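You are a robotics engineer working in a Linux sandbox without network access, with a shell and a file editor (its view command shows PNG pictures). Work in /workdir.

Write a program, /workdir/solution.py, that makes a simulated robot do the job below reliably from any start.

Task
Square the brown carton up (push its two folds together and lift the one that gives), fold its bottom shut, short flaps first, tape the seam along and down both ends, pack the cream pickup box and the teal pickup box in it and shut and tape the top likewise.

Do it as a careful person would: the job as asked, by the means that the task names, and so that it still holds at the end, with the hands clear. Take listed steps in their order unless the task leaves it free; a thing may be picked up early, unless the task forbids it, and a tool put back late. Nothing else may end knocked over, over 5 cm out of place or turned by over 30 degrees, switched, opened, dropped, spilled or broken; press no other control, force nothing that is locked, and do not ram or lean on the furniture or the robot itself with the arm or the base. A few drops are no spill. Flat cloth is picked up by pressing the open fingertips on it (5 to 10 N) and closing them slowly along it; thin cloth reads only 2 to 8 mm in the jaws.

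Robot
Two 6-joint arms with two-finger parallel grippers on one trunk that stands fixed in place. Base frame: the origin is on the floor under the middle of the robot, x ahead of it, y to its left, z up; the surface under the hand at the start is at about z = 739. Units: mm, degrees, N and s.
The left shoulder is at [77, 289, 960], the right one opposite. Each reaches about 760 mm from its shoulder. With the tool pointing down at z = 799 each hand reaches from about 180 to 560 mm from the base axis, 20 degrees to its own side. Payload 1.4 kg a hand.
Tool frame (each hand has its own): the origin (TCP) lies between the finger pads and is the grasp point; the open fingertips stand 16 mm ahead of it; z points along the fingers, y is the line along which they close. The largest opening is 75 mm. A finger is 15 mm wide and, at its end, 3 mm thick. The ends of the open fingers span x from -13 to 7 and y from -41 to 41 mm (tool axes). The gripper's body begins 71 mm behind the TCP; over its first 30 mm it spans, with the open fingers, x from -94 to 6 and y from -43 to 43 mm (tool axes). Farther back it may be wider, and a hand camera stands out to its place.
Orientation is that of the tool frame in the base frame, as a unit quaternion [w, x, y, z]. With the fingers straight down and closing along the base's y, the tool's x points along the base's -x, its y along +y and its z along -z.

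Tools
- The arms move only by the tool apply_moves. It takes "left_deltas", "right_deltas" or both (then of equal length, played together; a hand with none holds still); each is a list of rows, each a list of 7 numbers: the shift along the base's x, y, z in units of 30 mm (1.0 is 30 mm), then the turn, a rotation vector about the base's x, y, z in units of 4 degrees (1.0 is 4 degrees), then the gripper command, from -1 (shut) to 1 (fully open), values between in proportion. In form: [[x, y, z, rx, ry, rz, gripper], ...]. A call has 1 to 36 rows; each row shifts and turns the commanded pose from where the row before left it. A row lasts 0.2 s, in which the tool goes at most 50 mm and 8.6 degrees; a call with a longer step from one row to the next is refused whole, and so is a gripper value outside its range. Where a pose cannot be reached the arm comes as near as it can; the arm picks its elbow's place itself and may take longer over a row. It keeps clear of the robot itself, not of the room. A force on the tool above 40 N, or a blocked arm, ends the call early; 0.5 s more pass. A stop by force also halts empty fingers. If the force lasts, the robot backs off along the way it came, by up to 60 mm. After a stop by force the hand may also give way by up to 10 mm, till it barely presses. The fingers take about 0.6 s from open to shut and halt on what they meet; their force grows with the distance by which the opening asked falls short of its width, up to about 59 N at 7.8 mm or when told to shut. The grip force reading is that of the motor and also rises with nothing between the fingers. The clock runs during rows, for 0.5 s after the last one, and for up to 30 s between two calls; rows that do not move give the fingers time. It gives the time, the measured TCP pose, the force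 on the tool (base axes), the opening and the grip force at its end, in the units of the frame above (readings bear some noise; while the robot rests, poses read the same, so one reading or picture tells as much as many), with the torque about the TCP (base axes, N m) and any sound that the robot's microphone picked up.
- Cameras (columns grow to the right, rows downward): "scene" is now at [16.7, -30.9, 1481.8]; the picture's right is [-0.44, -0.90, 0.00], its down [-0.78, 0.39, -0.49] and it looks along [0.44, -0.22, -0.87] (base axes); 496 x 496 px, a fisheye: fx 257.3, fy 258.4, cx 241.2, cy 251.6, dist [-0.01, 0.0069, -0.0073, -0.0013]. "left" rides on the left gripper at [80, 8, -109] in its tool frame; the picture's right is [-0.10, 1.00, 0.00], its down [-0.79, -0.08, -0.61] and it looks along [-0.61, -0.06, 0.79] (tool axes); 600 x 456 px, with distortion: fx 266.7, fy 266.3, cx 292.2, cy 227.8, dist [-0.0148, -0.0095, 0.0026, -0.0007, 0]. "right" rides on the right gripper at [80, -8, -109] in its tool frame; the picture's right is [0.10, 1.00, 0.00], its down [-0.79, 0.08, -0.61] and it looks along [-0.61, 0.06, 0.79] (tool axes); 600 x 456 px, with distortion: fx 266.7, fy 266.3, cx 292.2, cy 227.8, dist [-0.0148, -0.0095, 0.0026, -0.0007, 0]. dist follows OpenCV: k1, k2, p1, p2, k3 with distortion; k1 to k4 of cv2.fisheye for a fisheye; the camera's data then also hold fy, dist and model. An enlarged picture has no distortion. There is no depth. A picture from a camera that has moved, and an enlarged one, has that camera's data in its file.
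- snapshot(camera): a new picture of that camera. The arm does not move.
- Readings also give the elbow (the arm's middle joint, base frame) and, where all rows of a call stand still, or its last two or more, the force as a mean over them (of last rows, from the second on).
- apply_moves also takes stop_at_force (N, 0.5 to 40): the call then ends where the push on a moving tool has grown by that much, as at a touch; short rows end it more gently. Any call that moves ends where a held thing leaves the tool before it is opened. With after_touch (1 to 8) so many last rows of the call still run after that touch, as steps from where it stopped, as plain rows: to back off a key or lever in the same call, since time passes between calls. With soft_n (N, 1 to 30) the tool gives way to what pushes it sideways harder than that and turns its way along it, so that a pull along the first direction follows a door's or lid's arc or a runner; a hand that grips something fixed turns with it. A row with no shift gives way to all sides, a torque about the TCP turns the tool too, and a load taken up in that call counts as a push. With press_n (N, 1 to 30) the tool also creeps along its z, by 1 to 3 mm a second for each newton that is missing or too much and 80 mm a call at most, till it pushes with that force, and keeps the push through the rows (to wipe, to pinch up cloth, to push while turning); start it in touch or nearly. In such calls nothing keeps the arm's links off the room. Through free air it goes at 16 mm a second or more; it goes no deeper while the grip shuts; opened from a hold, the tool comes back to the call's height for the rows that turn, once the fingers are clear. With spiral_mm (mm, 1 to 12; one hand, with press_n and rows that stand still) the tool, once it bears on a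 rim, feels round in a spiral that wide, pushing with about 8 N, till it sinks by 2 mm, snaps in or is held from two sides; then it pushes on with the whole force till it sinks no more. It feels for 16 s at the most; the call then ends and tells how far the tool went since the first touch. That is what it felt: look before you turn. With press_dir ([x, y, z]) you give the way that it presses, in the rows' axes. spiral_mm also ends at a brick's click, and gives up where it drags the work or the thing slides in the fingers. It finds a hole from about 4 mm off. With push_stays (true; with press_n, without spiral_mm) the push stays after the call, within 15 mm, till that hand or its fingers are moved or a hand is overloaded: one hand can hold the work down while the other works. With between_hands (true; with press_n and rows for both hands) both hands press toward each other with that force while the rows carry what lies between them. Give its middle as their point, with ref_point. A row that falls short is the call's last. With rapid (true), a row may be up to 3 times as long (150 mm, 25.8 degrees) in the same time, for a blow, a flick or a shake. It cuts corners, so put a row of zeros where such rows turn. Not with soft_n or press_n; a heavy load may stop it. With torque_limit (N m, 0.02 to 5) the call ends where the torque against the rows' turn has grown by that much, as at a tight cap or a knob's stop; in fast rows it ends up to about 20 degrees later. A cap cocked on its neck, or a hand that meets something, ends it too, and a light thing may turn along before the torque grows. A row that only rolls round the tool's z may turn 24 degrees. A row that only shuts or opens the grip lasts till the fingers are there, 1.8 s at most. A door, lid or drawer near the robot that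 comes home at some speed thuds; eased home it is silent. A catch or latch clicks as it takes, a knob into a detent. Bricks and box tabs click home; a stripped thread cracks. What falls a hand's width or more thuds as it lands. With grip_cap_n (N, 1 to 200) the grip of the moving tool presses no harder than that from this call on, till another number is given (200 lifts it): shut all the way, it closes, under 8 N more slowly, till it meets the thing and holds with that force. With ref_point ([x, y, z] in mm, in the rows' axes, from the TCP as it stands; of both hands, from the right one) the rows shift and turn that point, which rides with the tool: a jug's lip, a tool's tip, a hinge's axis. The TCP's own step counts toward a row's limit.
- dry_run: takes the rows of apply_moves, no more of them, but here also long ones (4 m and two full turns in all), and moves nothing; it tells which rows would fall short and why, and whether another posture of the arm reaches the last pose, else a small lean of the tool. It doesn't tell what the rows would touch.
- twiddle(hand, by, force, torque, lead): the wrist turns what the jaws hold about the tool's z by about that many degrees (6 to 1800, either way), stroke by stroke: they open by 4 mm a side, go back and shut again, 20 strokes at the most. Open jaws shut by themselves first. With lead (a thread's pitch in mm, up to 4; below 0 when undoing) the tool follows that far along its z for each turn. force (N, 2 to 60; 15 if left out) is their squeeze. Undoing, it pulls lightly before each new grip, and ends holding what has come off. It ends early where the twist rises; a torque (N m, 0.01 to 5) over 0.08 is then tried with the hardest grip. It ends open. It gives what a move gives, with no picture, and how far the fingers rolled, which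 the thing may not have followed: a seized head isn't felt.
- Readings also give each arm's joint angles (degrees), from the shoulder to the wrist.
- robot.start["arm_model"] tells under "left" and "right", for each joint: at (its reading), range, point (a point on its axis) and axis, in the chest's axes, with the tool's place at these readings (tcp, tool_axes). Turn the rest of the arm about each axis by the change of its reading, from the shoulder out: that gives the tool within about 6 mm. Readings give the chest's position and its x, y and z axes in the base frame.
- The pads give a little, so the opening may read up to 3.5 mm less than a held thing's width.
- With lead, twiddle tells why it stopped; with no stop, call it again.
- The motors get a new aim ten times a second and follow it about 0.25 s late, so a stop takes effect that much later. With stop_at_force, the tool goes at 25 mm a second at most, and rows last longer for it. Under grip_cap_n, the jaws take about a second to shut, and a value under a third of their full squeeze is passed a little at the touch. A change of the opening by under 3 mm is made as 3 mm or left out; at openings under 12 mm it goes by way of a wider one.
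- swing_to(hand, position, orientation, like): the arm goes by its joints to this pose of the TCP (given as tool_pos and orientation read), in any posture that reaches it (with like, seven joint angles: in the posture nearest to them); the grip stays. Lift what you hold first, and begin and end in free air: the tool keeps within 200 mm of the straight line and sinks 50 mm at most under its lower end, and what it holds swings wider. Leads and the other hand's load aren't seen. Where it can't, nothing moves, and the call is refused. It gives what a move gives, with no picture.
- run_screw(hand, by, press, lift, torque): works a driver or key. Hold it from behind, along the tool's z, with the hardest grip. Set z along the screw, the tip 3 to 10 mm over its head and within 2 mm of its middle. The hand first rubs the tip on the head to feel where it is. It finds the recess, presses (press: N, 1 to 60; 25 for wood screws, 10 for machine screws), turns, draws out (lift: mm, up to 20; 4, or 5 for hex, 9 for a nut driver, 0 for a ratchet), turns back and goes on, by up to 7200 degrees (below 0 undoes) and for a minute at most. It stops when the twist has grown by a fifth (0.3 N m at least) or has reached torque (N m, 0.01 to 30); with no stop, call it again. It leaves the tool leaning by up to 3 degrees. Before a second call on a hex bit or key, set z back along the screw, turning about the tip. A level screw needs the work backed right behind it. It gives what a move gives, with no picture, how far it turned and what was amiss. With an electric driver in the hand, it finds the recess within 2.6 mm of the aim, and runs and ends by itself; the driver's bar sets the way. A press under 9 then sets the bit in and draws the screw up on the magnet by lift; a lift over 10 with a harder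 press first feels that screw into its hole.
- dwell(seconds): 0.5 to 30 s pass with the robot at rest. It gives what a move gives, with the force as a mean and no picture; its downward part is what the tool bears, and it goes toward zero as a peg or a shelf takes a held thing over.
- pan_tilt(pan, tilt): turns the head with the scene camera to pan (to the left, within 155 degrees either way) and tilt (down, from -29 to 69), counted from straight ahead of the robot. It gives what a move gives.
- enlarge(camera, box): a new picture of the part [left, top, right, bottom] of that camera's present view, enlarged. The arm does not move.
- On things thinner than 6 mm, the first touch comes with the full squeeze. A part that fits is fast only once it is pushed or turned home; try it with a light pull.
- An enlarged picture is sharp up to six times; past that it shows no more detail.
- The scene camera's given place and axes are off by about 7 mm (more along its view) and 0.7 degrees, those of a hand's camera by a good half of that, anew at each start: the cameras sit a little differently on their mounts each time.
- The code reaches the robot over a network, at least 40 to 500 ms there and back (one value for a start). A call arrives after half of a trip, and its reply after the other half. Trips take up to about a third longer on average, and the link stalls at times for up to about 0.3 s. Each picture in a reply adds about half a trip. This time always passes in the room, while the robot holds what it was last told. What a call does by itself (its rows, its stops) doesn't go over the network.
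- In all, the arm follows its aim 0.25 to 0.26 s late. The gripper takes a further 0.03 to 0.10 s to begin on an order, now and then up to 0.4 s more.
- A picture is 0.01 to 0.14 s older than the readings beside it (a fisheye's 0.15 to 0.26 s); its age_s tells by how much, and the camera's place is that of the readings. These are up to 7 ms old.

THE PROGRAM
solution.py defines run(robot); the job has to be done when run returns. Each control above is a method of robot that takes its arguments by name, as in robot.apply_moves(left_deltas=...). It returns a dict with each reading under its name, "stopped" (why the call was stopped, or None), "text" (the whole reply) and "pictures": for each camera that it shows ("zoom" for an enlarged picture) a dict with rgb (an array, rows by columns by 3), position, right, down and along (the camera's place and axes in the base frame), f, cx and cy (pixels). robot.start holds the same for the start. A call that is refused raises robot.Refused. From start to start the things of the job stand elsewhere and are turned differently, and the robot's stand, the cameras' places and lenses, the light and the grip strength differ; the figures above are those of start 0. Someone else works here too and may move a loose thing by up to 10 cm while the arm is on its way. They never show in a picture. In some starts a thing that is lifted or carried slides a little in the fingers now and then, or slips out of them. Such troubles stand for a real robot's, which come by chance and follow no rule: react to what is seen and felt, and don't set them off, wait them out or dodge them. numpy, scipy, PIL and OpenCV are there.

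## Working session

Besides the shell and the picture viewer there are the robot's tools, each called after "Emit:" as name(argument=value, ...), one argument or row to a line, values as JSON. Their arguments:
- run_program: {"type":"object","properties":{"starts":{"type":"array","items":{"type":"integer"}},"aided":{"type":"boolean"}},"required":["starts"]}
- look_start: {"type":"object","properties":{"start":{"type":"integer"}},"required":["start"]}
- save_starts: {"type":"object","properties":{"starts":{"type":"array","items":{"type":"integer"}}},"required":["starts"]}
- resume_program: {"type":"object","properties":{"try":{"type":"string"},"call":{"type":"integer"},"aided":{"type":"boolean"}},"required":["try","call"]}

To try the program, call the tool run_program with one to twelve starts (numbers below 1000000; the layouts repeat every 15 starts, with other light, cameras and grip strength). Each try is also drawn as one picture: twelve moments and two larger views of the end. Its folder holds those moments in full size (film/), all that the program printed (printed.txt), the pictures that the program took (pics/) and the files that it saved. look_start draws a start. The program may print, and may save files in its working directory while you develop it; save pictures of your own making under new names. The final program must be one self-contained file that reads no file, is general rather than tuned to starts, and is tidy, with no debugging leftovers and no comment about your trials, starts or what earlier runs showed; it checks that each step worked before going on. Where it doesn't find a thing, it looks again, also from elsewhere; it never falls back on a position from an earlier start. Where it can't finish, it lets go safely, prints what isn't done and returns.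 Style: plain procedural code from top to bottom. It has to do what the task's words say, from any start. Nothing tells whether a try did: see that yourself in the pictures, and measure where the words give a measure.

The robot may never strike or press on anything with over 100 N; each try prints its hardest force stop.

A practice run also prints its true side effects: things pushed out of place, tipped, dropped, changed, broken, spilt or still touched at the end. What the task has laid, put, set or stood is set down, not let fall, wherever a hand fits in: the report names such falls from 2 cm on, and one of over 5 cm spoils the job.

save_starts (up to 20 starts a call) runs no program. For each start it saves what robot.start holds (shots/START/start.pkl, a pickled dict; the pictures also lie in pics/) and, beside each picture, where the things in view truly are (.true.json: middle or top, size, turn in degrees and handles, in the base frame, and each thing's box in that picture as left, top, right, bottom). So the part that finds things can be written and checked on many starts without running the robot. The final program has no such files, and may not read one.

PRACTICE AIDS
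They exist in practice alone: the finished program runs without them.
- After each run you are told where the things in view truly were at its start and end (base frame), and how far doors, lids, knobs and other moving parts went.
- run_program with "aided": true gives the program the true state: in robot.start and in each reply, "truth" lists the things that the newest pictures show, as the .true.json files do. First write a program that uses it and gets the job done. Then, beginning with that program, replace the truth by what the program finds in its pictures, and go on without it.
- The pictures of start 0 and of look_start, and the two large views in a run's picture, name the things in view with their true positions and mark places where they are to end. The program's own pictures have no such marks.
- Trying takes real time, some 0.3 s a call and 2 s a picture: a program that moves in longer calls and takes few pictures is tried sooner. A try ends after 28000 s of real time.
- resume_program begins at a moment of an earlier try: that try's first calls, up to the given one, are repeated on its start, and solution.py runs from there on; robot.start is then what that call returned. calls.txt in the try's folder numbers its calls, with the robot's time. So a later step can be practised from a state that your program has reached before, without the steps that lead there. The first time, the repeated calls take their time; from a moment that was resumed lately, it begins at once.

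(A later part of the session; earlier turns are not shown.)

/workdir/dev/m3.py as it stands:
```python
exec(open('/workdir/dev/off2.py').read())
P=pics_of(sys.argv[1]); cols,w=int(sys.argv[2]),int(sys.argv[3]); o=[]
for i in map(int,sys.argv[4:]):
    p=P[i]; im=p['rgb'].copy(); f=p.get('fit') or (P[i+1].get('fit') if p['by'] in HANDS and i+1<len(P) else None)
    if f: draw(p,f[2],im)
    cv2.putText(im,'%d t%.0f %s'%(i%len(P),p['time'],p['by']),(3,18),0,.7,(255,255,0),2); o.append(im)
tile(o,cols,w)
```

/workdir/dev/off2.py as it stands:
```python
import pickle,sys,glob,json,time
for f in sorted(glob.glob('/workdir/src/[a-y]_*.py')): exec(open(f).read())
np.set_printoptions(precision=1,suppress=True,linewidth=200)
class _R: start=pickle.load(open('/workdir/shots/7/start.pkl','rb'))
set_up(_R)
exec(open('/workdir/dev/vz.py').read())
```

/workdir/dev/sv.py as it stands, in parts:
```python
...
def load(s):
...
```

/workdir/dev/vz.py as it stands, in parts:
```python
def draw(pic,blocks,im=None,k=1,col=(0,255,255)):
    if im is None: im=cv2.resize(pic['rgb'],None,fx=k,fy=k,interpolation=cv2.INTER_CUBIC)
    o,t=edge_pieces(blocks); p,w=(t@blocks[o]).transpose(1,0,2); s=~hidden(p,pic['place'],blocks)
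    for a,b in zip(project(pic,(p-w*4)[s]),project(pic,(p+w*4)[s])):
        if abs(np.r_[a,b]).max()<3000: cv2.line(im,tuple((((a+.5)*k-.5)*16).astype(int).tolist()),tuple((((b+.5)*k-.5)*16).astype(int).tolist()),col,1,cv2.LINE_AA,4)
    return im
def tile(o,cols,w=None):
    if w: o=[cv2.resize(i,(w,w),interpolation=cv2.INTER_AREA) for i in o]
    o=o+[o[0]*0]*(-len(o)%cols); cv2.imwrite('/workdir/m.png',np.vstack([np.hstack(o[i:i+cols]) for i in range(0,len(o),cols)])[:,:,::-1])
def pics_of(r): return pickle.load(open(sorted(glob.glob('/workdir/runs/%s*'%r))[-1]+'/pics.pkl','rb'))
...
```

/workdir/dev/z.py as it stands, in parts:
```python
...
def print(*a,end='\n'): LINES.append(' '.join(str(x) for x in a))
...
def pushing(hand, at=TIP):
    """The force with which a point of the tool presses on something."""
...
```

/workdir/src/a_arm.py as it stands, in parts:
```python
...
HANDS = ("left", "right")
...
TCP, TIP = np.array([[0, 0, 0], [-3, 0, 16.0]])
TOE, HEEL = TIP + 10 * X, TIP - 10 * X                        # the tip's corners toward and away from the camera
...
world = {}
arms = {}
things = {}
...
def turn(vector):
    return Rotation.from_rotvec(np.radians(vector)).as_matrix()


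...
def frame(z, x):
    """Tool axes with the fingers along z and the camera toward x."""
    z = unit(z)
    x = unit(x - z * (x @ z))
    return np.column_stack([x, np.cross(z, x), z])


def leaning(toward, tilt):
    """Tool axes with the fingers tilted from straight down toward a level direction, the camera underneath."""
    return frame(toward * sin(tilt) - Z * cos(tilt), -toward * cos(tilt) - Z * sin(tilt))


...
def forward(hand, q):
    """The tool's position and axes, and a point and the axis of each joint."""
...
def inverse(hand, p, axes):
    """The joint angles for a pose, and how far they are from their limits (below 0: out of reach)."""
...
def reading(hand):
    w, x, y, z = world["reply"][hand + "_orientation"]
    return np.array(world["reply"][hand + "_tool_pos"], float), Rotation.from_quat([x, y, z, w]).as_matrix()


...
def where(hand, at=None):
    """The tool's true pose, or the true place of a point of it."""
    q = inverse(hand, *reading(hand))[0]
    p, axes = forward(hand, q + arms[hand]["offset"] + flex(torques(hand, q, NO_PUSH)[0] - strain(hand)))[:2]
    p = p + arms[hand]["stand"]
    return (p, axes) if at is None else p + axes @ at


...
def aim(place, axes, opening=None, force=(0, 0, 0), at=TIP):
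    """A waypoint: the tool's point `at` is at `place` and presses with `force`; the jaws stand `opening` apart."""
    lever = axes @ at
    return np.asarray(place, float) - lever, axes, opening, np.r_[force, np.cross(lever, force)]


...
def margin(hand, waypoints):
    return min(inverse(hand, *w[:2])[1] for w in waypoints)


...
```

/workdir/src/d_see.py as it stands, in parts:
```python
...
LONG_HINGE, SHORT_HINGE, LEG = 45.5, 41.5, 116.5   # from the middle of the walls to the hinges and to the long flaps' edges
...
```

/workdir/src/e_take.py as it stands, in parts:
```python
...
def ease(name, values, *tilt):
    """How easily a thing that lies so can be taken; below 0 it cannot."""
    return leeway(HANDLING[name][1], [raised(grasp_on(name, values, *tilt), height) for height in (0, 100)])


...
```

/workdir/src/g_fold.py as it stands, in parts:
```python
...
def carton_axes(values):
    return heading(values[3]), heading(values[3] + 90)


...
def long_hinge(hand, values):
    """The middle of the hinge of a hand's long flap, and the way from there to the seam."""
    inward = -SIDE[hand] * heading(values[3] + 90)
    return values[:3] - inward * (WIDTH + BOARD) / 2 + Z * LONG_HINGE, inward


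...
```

View /workdir/m.png

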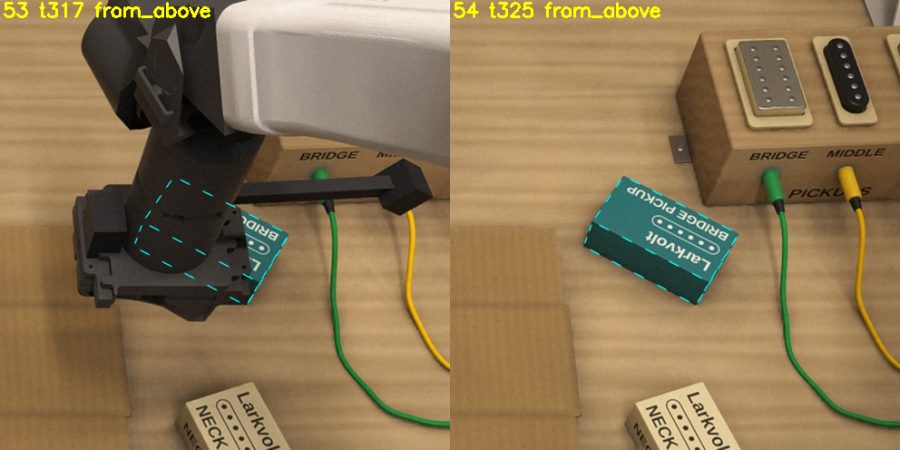

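```bash
cd /workdir; grep -v "^R \|reach" runs/081_start14/lines.txt | cut -c1-150 | tail -32; ls runs/081_start14 runs/081_start14/film
```

```text
t694 #137 standing_ 385 51 843 32 91 94 91 84 80 2 -0 -2 0 0.42 bbf=82 btf=9 fbf=90 lbf=94 lw=91 rbf=93
t694 #138 standing_ 385 51 843 32 91 94 92 84 79 2 0 -2 0 0.42 bbf=82 btf=9 fbf=90 lbf=94 lw=91 rbf=93
> t694 take_gun 
t702 #139 lying_gun 367 536 727 -33 0.53 
> t708 see_gun 
gun [-2.3 -0.3 -1.   0. ]
  !! t714 heard: thud
  !! t714 stopped in row 8 (left hand): the held thing left the tool; the commanded pose is now the measured one
!!! back_out t714 an arm stopped in row 8 (left hand): the held thing left the
> t725 seam_taped 
t725 #141 standing_ 388 42 843 32 91 94 93 94 96 1 -0 -1 0 0.36 bbf=51 fbf=53 lbf=94 lw=90 rbf=93
t725 #142 standing_ 388 41 843 32 91 94 93 94 96 1 0 -0 0 0.38 bbf=51 fbf=53 lbf=94 lw=90 rbf=93
tape [-2 -2  0  1  0 -2 -4 -1  0  0 -9 -5 -3 -5 -3 -2]
t725 #144 standing_ 388 42 843 32 91 95 92 95 99 1 -0 -0 0 0.37 bbf=51 fbf=53 lbf=94 lw=90 rbf=93
t725 #145 standing_ 389 42 843 32 91 93 92 54 51 0 -1 -0 1 0.45 bbf=51 fbf=53 lbf=94 lw=90 rbf=93
t725 #146 lying_gun 545 494 726 -85 0.47 
t725 #148 lying_gun 703 421 726 -169 0.57 
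> t725 carry gun
t757 #150 lying_gun 702 421 726 -169 0.58 
> t757 carry gun
t759 #151 lying_gun 703 421 726 -169 0.58 
> t759 carry gun
t762 #152 lying_gun 703 421 726 -169 0.58 
> t762 carry gun
t765 #153 lying_gun 703 421 726 -169 0.57 
> t765 carry gun
t767 #154 lying_gun 703 421 726 -169 0.57 
> t767 carry gun
t770 #155 lying_gun 703 421 726 -169 0.58 
Stopped, because the gun could not be put in its place. Not done: shutting and taping its bottom; packing the boxes; shutting and taping its top; putt
!!! back_out t770 the gun could not be put in its place
  T  bbf=51 fbf=53 lbf=94 lw=90 rbf=93 C [356 100 847] yaw -148.0 tilt 90
runs/081_start14:
cal.pkl
calls.txt
film
film.png
lines.txt
log2.pkl
pics
pics.pkl
printed.txt
solution.py

runs/081_start14/film:
00_0s.png
01_22s.png
02_73s.png
03_97s.png
04_127s.png
05_186s.png
06_230s.png
07_328s.png
08_409s.png
09_507s.png
10_707s.png
11_773s.png
```

```bash
cd /workdir/dev; python3 - <<'E'
exec(open('/workdir/dev/off2.py').read())
P=pics_of('081_start14')
o=[]
for i in (139,148):
    p=P[i]; im=p['rgb'].copy()
    if p.get('fit'): draw(p,p['fit'][2],im)
    o.append(im)
for f in ('10_707s','11_773s'): o.append(cv2.imread('/workdir/runs/081_start14/film/%s.png'%f)[:,:,::-1])
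tile(o,2,480)
E
awk '$2>705 && $2<726' ../runs/081_start14/calls.txt | cut -c1-150
```

```text
411 705.1 s apply_moves
412 707.5 s apply_moves
413 707.6 s snapshot
414 711.5 s apply_moves
415 714.0 s apply_moves
416 717.8 s apply_moves
417 721.6 s apply_moves
418 725.4 s apply_moves
419 725.5 s enlarge
```

View /workdir/m.png

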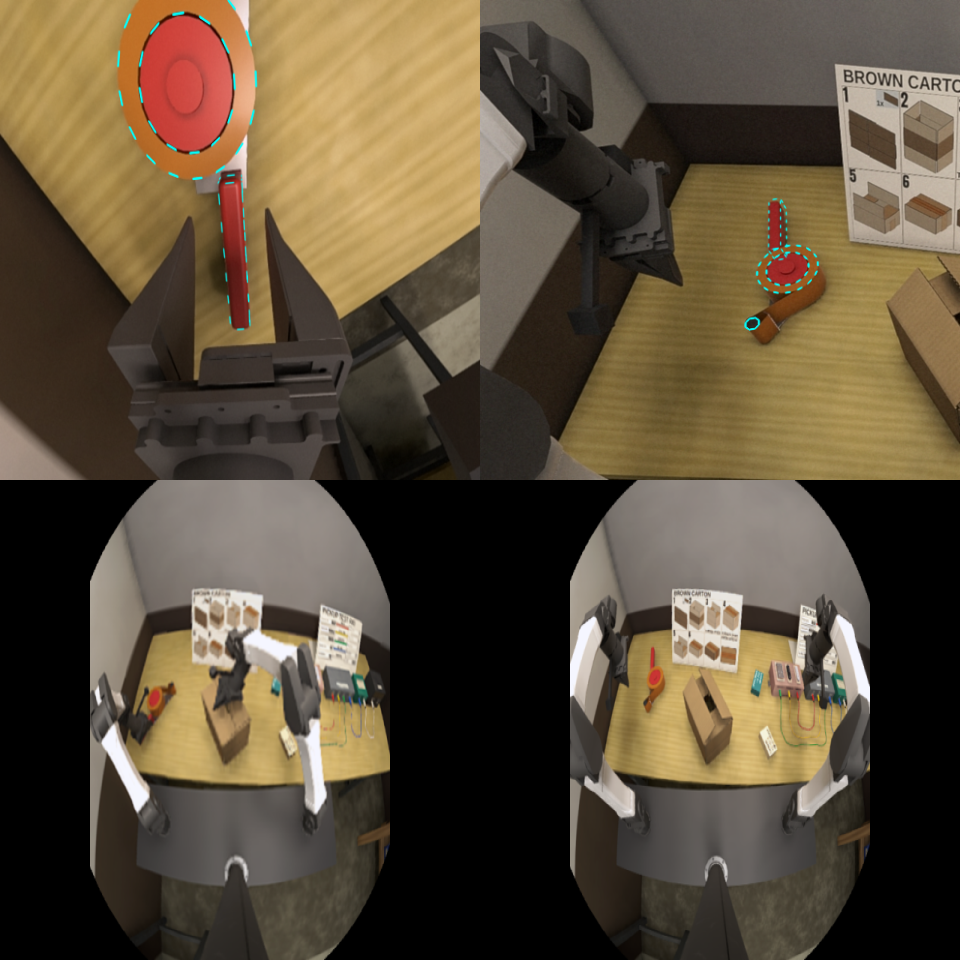

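```bash
cd /workdir; grep -n "gun\|meet" runs/081_start3/lines.txt | cut -c1-190 | head -24; head -1 runs/081_start3/lines.txt | cut -c1-260; cd dev; python3 - <<'E'
exec(open('/workdir/dev/off2.py').read())
L=pickle.load(open('/workdir/runs/081_start3/log2.pkl','rb'))
n=0
for l in L:
    if 'would meet' in l[3]['text'] and n<2:
        n+=1; world.update(l[2]); world['reply']=l[3]; arms.update(l[1]); things.update(l[4])
        print(l[0],[x for x in l[3]['text'].split('\n') if 'meet' in x])
        p,a=reading('left'); q=inverse('left',p,a)[0]; print(p,q,forward('left',q)[2][3:5],p+a@[-50,0,-86],p+a@[80,0,-109],things['gun'],ease('gun',things['gun']),arms['left']['offset'],arms['left']['stand'])
E
```

```text
3:t60 #8 lying_gun 254 446 737 -17 0.60 
4:> t60 carry gun
5:t112 #10 lying_gun 256 451 737 -17 0.50 
6:t127 #11 lying_gun 260 444 738 -27 0.56 
16:t195 #22 lying_gun 256 438 738 -26 0.62 
22:t242 #31 lying_gun 257 438 738 -26 0.60 
29:t297 #41 lying_gun 258 419 738 -7 0.59 
30:> t297 carry gun
31:t315 #43 lying_gun 262 424 739 -8 0.52 
32:  !! t320 left hand : row 3 (row 3: the arm would meet the robot's body; short by 8.0 mm and 0.0 degrees)
33:t324 #44 lying_gun 261 425 739 -8 0.54 
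34:  !! t328 left hand : row 3 (row 3: the arm would meet the robot's body; short by 6.0 mm and 0.0 degrees)
35:t332 #45 lying_gun 261 426 739 -8 0.54 
36:  !! t337 left hand : row 3 (row 3: the arm would meet the robot's body; short by 10.0 mm and 0.0 degrees)
37:t341 #46 lying_gun 261 425 738 -8 0.54 
38:  !! t346 left hand : row 3 (row 3: the arm would meet the robot's body; short by 11.0 mm and 0.0 degrees)
39:t350 #47 lying_gun 262 425 738 -8 0.54 
40:  !! t354 left hand : row 3 (row 3: the arm would meet the robot's body; short by 7.0 mm and 0.0 degrees)
41:t358 #48 lying_gun 262 425 737 -8 0.54 
42:  !! t363 left hand : row 3 (row 3: the arm would meet the robot's body; short by 5.0 mm and 0.0 degrees)
43:Stopped, because the gun could not be gripped. Not done: squaring the carton; shutting and taping its bottom; packing the boxes; shutting and taping its top; putting the tape gun back.
44:!!! back_out t365 the gun could not be gripped
[653   4 736   8] [ 486  115  736 -138] [253 445 736 -16] [ 495 -333  737  -52] [ 492 -201  737  -42] [ -3.5  -1.8 738.5] 410.0 (array([420. , 585.3, 737.7]), array([-0.1,  1. ,  0. ]))
319.7 ["left hand out of reach, approached as far as the arm can: row 3 (row 3: the arm would meet the robot's body; short by 8.0 mm and 0.0 degrees)"]
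[283.2 415.7 774.5] [ 28.7  14.9 139.8  15.6 -10.   32.7] [[ 276.8  418.6 1019.2]
 [ 287.7  424.6  946.2]] [311.9 418.2 869.7] [180.7 429.8 861.5] [262.3 424.  738.9  -7.7] -17.21088350244824 [-0.8  0.1 -1.2 -2.4  1.3  1.8] [-12.3  -4.3   3.4]
328.2 ["left hand out of reach, approached as far as the arm can: row 3 (row 3: the arm would meet the robot's body; short by 6.0 mm and 0.0 degrees)"]
[281.8 417.6 773.2] [ 29.4  15.1 140.   15.3 -10.5  33.6] [[ 274.8  421.  1017.9]
 [ 285.6  427.1  944.9]] [310.1 420.3 868.5] [179.  432.4 859.7] [261.  424.7 738.8  -7.8] -16.70166113463236 [-0.8  0.1 -1.2 -2.4  1.3  1.8] [-12.3  -4.3   3.4]
```

```bash
cd /workdir; grep -v "^R \|reach" runs/081_start13/lines.txt | awk '/put_in teal/{f=1} f' | cut -c1-140 | grep -v "standing_" | head -24;  grep -v "^R \|reach" runs/081_start13/lines.txt | awk '/put_in teal/{f=1} f' | grep standing_ | sed 's/bbf=[0-9]* //; s/[flr]bf=[0-9]* //g' | cut -c1-130| sed -n '4p;7p;9p;12p;14p;17p'
```

```text
> t620 put_in teal box
t624 #90 pickup_bo 381 -294 729 -36 98 53 34 0.79 
  !! t649 stopped in row 7 (right hand): the held thing left the tool; the commanded pose is now the measured one
!!! back_out t649 an arm stopped in row 7 (right hand): the held thing left th
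> t670 bend_short_flaps 
> t692 carry_by_end_walls 
> t714 trap_short_flap 
> t760 trap_short_flap 
> t809 carry_by_end_walls 
> t831 trap_short_flap 
> t876 trap_short_flap 
> t923 trap_short_flap 
> t971 trap_short_flap 
> t1019 trap_short_flap 
> t1066 crease_long_flaps 
  !! t1089 stopped in row 1 (left hand): the force on the tool passed its limit at 43 N (the readings are from after the stop); the commande
!!! back_out t1089 an arm stopped in row 1 (left hand): the force on the tool p
Stopped, because the long flaps would not stay folded. Not done: shutting and taping its top; putting the tape gun back.
!!! back_out t1100 the long flaps would not stay folded
  T  bbf=90 fbf=90 lbf=90 ltf=69 lw=88 rtf=66 C [441  10 781] yaw -136.0 tilt 90
t674 #95 standing_ 366 17 776 86 88 -2 -2 5 -0 89 93 88 90 0.36 lw=92 rbf=90
t699 #98 standing_ 366 17 776 86 88 65 100 5 -3 89 92 88 91 0.38 ltf=66 lw=92 rtf=66
t719 #100 standing_ 381 62 776 32 88 65 100 2 -2 89 92 89 90 0.36 ltf=66 lw=92 rtf=66
t769 #104 standing_ 374 71 776 28 89 68 90 2 1 90 91 91 91 0.36 ltf=69 lw=91 rtf=66
t809 #107 standing_ 369 81 776 24 90 68 86 4 1 89 90 91 92 0.36 ltf=69 lw=90 rtf=66
t836 #110 standing_ 374 64 776 33 90 69 84 2 1 89 90 91 92 0.36 ltf=68 lw=90 rtf=66
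```

```bash
cd /workdir/dev; python3 m3.py 081_start13 3 400 93 98 104; awk '$2>640 && $2<716' ../runs/081_start13/calls.txt | awk '{printf "%s:%s:%s ",$1,$2,substr($4,1,3)}'
```

```text
321:640.3:app 322:645.0:app 323:647.4:app 324:649.2:app 325:653.1:app 326:656.8:app 327:657.0:enl 328:660.7:enl 329:665.8:app 330:665.9:sna 331:669.6:app 332:673.5:app 333:673.7:enl 334:676.0:app 335:681.1:app 336:682.3:dwe 337:688.0:app 338:691.6:app 339:691.8:enl 340:694.5:enl 341:698.7:app 342:698.8:enl 343:701.9:app 344:703.6:app 345:708.1:app 346:711.2:app 347:714.1:app 348:714.2:enl 
```

View /workdir/m.png

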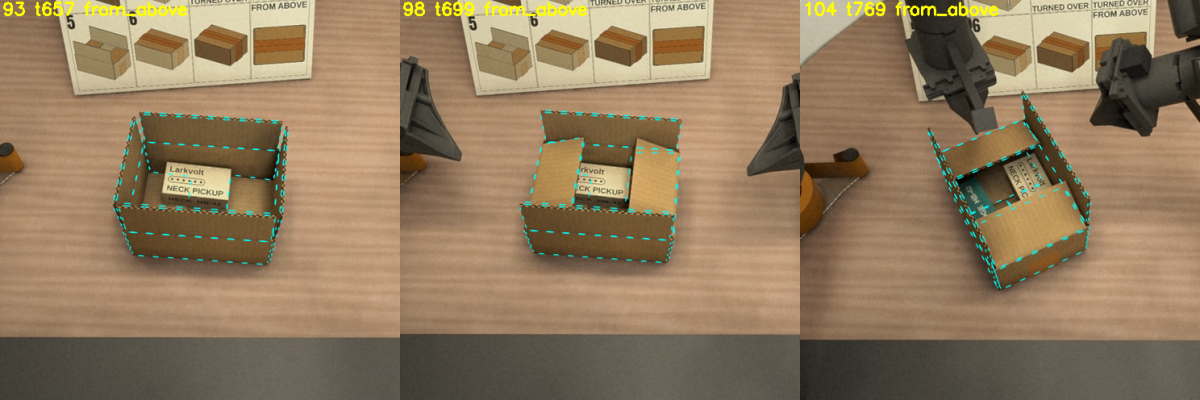

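```bash
cd /workdir; for r in 081_start10 081_start0 081_start11 074_start5 074_start8; do echo $r; grep -v "^R \|reach" runs/$r/lines.txt | awk '/put_in teal/{f=1} /hold_shut/{f=0} f' | sed 's/bbf=[0-9]* //; s/[flr]bf=[0-9]* \?//g; s/lw=[0-9]* //; s/standing_ //' | awk '/bend_short/{g=1} g' | awk '/^>/{if(l)print l; printf "%s: ",$3; l=""; next} /^t/{l=$1" "$3" "$4" "$6" | "$8" "$9" "$10" "$11" | "$17" "$18" "$19" "$20} END{print l}' | grep -v carry_by; done
```

```text
081_start10
bend_short_flaps: t828 386 -1 88 | 72 92 5 -3 | ltf=74 rtf=94  
trap_short_flap: t897 391 70 30 | 80 93 1 28 | ftf=29 ltf=80 rtf=94 
trap_short_flap: t946 399 75 28 | 81 93 -7 28 | ftf=29 ltf=81 rtf=94 
crease_long_flaps: t1012 416 20 55 | 85 91 6 22 | ftf=23 ltf=78 rtf=94 
crease_long_flaps: t1081 426 11 48 | 89 89 2 51 | ftf=34 ltf=82 rtf=94 
crease_long_flaps: t1149 lying_gun 404 719 | 0.59    |    
081_start0
bend_short_flaps: t664 349 4 89 | 71 92 6 -2 | ltf=73 rtf=94  
trap_short_flap: t735 361 70 28 | 82 93 -5 29 | ftf=29 ltf=83 rtf=94 
crease_long_flaps: t782 lying_gun 293 738 | 0.53    |    
081_start11
bend_short_flaps: t821 368 13 82 | -2 -1 4 -3 | lw=91   
bend_short_flaps: t868 378 -4 90 | 75 92 4 -2 | ltf=76 rtf=98  
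trap_short_flap: t939 390 66 28 | 81 95 -7 28 | ftf=29 ltf=82 rtf=98 
crease_long_flaps: t986 lying_gun 316 732 | 0.57    |    
074_start5
bend_short_flaps: t741 371 1 84 | 74 93 4 -2 | ltf=74 rtf=94  
trap_short_flap: t805 387 69 29 | 87 91 0 31 | ftf=30 ltf=88 rtf=94 
crease_long_flaps: t848 lying_gun 498 734 | 0.60    |    
074_start8
bend_short_flaps: t847 376 -4 92 | 74 96 4 1 | ltf=74 rtf=95  
trap_short_flap: t916 385 70 29 | 82 95 4 27 | ftf=28 ltf=82 rtf=95 
crease_long_flaps: t964 lying_gun 545 741 | 0.55    |    
```

```bash
cd /workdir/dev; cat > lf.py <<'E'
exec(open('/workdir/dev/off2.py').read())
L=pickle.load(open(glob.glob('/workdir/runs/%s*'%sys.argv[1])[0]+'/log2.pkl','rb')); last=0
for l in L:
    if float(sys.argv[2])<=l[0]<=float(sys.argv[3]) and l[0]!=last:
        last=l[0]; world.update(l[2]); world['reply']=l[3]; arms.update(l[1]); v=l[4]['carton']; A=turn(v[3]*Z); s='t%.0f'%l[0]
        for h in HANDS:
            hi,inw=long_hinge(h,v); t=where(h,TIP)-hi; f=pushing(h)
            s+=' | %3.0fdeg r%3.0f u%3.0f Fin%4.1f Fdn%4.1f Fu%4.1f'%(np.degrees(np.arctan2(t@inw,t[2])),np.hypot(t@inw,t[2]),t@A[:,0],f@inw,-f[2],f@A[:,0])
        print(s)
E
python3 lf.py 081_start10 970 1000; grep "^t97[0-9] #\|^t1012 #" ../runs/081_start10/lines.txt | cut -c1-130
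```

```text
t972 | -31deg r101 u -2 Fin-1.8 Fdn-1.8 Fu 0.2 | -32deg r 99 u  2 Fin-0.3 Fdn-0.6 Fu 0.3
t975 | -20deg r 53 u -4 Fin-3.4 Fdn-2.3 Fu 0.3 | -21deg r 51 u  2 Fin-0.3 Fdn-0.6 Fu 0.0
t976 |   0deg r 59 u -2 Fin-0.8 Fdn-1.6 Fu 0.3 |  23deg r 50 u  0 Fin 1.4 Fdn 0.7 Fu 1.2
t977 |   3deg r 54 u  0 Fin 3.4 Fdn 0.3 Fu 0.1 |  26deg r 51 u  1 Fin 4.5 Fdn 2.6 Fu 1.4
t978 |   4deg r 48 u -2 Fin 6.5 Fdn 1.5 Fu-0.1 |  27deg r 50 u  2 Fin 6.5 Fdn 5.1 Fu 3.0
t979 |   7deg r 46 u -7 Fin 8.6 Fdn 2.0 Fu 0.1 |  27deg r 48 u  3 Fin 7.7 Fdn 6.5 Fu 3.1
t980 |  15deg r 49 u-10 Fin 6.5 Fdn 0.5 Fu 0.5 |  23deg r 46 u  6 Fin 8.8 Fdn 8.0 Fu 3.2
t981 |  17deg r 42 u-15 Fin 8.9 Fdn 1.4 Fu 0.8 |  24deg r 46 u  6 Fin 8.9 Fdn 7.0 Fu 2.7
t982 |  25deg r 34 u-20 Fin 6.6 Fdn-1.0 Fu 1.4 |  22deg r 44 u  7 Fin 9.3 Fdn 6.0 Fu 2.2
t983 |  33deg r 29 u-21 Fin 6.1 Fdn-0.7 Fu 1.4 |  34deg r 48 u  5 Fin 7.3 Fdn 2.3 Fu-0.2
t984 |  48deg r 35 u-20 Fin 4.1 Fdn-1.1 Fu 1.4 |  42deg r 55 u  3 Fin 5.7 Fdn 1.7 Fu-0.5
t985 |  58deg r 57 u-11 Fin-0.4 Fdn-2.2 Fu 0.6 |  77deg r 66 u-28 Fin 0.4 Fdn 0.1 Fu 0.4
t986 |  66deg r 51 u -9 Fin 0.1 Fdn 0.0 Fu 0.4 |  92deg r 49 u-30 Fin 0.5 Fdn 1.3 Fu 0.6
t987 |  78deg r 42 u-10 Fin-1.0 Fdn-1.9 Fu 0.3 |  99deg r 47 u-30 Fin 0.0 Fdn 1.9 Fu 0.3
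t988 |  91deg r 39 u-11 Fin-0.8 Fdn-1.3 Fu 0.1 | 115deg r 43 u-33 Fin-0.4 Fdn 2.0 Fu 0.2
t989 | 100deg r 42 u-12 Fin-0.2 Fdn 0.3 Fu 0.1 | 126deg r 42 u-34 Fin-0.5 Fdn 1.2 Fu 0.0
t990 | 101deg r 44 u-12 Fin 1.0 Fdn 3.6 Fu 0.1 | 135deg r 41 u-33 Fin-0.6 Fdn 0.0 Fu-0.3
t972 #134 standing_ 379 68 769 34 87 81 93 -6 28 94 90 92 90 0.35 bbf=90 fbf=90 ftf=29 lbf=90 ltf=80 lw=92 rbf=90 rtf=94
t1012 #135 standing_ 415 19 769 56 88 88 90 46 50 94 90 93 90 0.30 ftf=23 lbf=90 ltf=78 lw=92 rtf=94
t1012 #137 standing_ 416 20 769 55 88 85 91 6 22 95 90 94 90 0.38 ftf=23 lbf=90 ltf=78 lw=92 rtf=94
```

```bash
cd /workdir
cp -r src src_083; cd dev; cat > t10.py <<'E'
exec(open('/workdir/dev/off2.py').read())
world['wall']=(Y*560,Y)
for mx in (350,375,390):
  for yaw in (28,31,40):
    v=np.array([mx,62,739+47.,yaw]); al,ac=carton_axes(v); s=''
    for tilt in (36,40,44,47):
        w=[aim(v[:3]-al*48+ac*18+Z*(SHORT_HINGE+up),frame(leaning(-al,tilt)[:,2],Z),0,at=HEEL) for up in (-15,40,90)]
        s+=' | %d:'%tilt+' '.join('%.0f'%margin('left',[x]) for x in w)
    print(mx,yaw,s,inverse('left',*w[0][:2])[0].round())
E
python3 t10.py
```

```text
350 28  | 36:20 11 1 | 40:17 8 -1 | 44:13 5 -4 | 47:10 2 -7 [-25.  56.  79.  78. -36. -42.]
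350 31  | 36:23 13 4 | 40:19 10 1 | 44:16 7 -2 | 47:13 5 -4 [-24.  54.  82.  75. -37. -45.]
350 40  | 36:30 20 11 | 40:28 18 9 | 44:25 16 6 | 47:23 14 5 [-23.  50.  90.  65. -41. -54.]
375 28  | 36:15 6 -3 | 40:12 3 -7 | 44:7 -1 -10 | 47:4 -4 -13 [-23.  61.  69.  84. -35. -40.]
375 31  | 36:18 9 -1 | 40:14 5 -4 | 44:10 2 -7 | 47:7 -1 -10 [-23.  59.  72.  81. -36. -43.]
375 40  | 36:26 16 7 | 40:23 14 4 | 44:20 11 2 | 47:17 8 -0 [-22.  54.  81.  71. -40. -52.]
390 28  | 36:12 3 -7 | 40:8 -1 -10 | 44:4 -5 -14 | 47:0 -8 -17 [-22.  65.  62.  88. -34. -40.]
390 31  | 36:15 5 -4 | 40:11 2 -7 | 44:7 -2 -11 | 47:3 -5 -14 [-22.  63.  65.  85. -36. -42.]
390 40  | 36:23 13 4 | 40:20 11 1 | 44:16 8 -1 | 47:13 5 -4 [-21.  57.  75.  75. -40. -51.]
```

```bash
cd /workdir/dev; python3 lf.py 081_start10 860 880 | cut -d'|' -f1,3 | tr '\n' ';'; echo; grep "crease_long" ../runs/081_start10/lines.txt | head -1; t=$(grep "crease_long" ../runs/081_start10/lines.txt | head -1 | sed 's/> t//; s/ .*//'); python3 lf.py 081_start10 $((t+7)) $((t+22))
```

```text
t862 | -33deg r100 u -0 Fin 0.0 Fdn 0.5 Fu 0.7;t864 | -19deg r 51 u  1 Fin-0.7 Fdn-0.9 Fu-0.6;t865 |  -3deg r 57 u  3 Fin 0.4 Fdn-1.1 Fu 0.3;t866 |   3deg r 54 u  1 Fin 3.2 Fdn 0.4 Fu 0.1;t867 |   7deg r 55 u -0 Fin 5.2 Fdn 1.8 Fu 1.9;t868 |  11deg r 54 u  1 Fin 6.3 Fdn 2.5 Fu 1.7;t869 |  15deg r 53 u  3 Fin 6.9 Fdn 2.7 Fu 1.0;t870 |  20deg r 53 u  4 Fin 7.6 Fdn 3.0 Fu 1.1;t871 |  26deg r 52 u  4 Fin 7.7 Fdn 4.2 Fu 0.7;t872 |  34deg r 52 u  4 Fin 7.0 Fdn 4.9 Fu-0.3;t873 |  43deg r 51 u  5 Fin 5.7 Fdn 5.2 Fu-0.6;t874 |  45deg r 51 u  5 Fin 5.7 Fdn 7.2 Fu 0.3;t874 |  45deg r 51 u  6 Fin 5.9 Fdn10.4 Fu 2.2;t876 |  45deg r 52 u  8 Fin 5.5 Fdn12.1 Fu 3.1;t876 |  44deg r 52 u  8 Fin 4.8 Fdn14.0 Fu 3.9;
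> t478 crease_long_flaps 
t486 | -20deg r 51 u -0 Fin-2.5 Fdn-1.6 Fu-0.3 | -21deg r 56 u  1 Fin 0.6 Fdn 1.2 Fu 1.4
t487 |  -2deg r 52 u -1 Fin-2.4 Fdn-2.0 Fu-0.1 |  -4deg r 57 u  0 Fin 1.3 Fdn 0.7 Fu 1.1
t488 |   5deg r 58 u  1 Fin-0.2 Fdn-0.7 Fu-0.4 |   3deg r 57 u  0 Fin 4.2 Fdn 1.7 Fu 1.7
t490 |  11deg r 58 u  3 Fin 1.8 Fdn-0.0 Fu-0.4 |   8deg r 56 u  0 Fin 5.3 Fdn 1.8 Fu 1.9
t490 |  15deg r 53 u  3 Fin 5.1 Fdn 2.0 Fu-0.4 |  10deg r 56 u  0 Fin 7.0 Fdn 2.9 Fu 2.6
t492 |  19deg r 50 u  2 Fin 6.4 Fdn 2.5 Fu-0.3 |  15deg r 54 u  2 Fin 7.5 Fdn 3.9 Fu 2.3
t492 |  25deg r 50 u  1 Fin 6.7 Fdn 2.7 Fu-0.3 |  19deg r 54 u  2 Fin 8.3 Fdn 5.2 Fu 2.6
t493 |  33deg r 50 u  1 Fin 4.4 Fdn 1.6 Fu-0.7 |  28deg r 53 u  3 Fin 7.4 Fdn 5.7 Fu 1.3
t494 |  41deg r 49 u  1 Fin 4.4 Fdn 2.1 Fu-0.6 |  36deg r 53 u  3 Fin 6.4 Fdn 6.5 Fu 0.4
t495 |  49deg r 50 u  1 Fin 3.6 Fdn 2.4 Fu-0.7 |  43deg r 52 u  3 Fin 5.1 Fdn 6.5 Fu-0.2
t496 |  55deg r 51 u  1 Fin 3.8 Fdn 3.9 Fu-0.5 |  49deg r 51 u  4 Fin 3.9 Fdn 6.9 Fu-0.5
t497 |  61deg r 51 u  1 Fin 2.4 Fdn 3.4 Fu-0.6 |  55deg r 50 u  5 Fin 2.9 Fdn 8.0 Fu-0.4
t498 |  67deg r 51 u  1 Fin 1.0 Fdn 3.8 Fu-0.6 |  62deg r 49 u  5 Fin 1.4 Fdn 7.4 Fu-0.9
t499 |  73deg r 51 u  1 Fin-0.2 Fdn 4.4 Fu-0.4 |  68deg r 48 u  5 Fin-0.0 Fdn 6.3 Fu-1.9
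```

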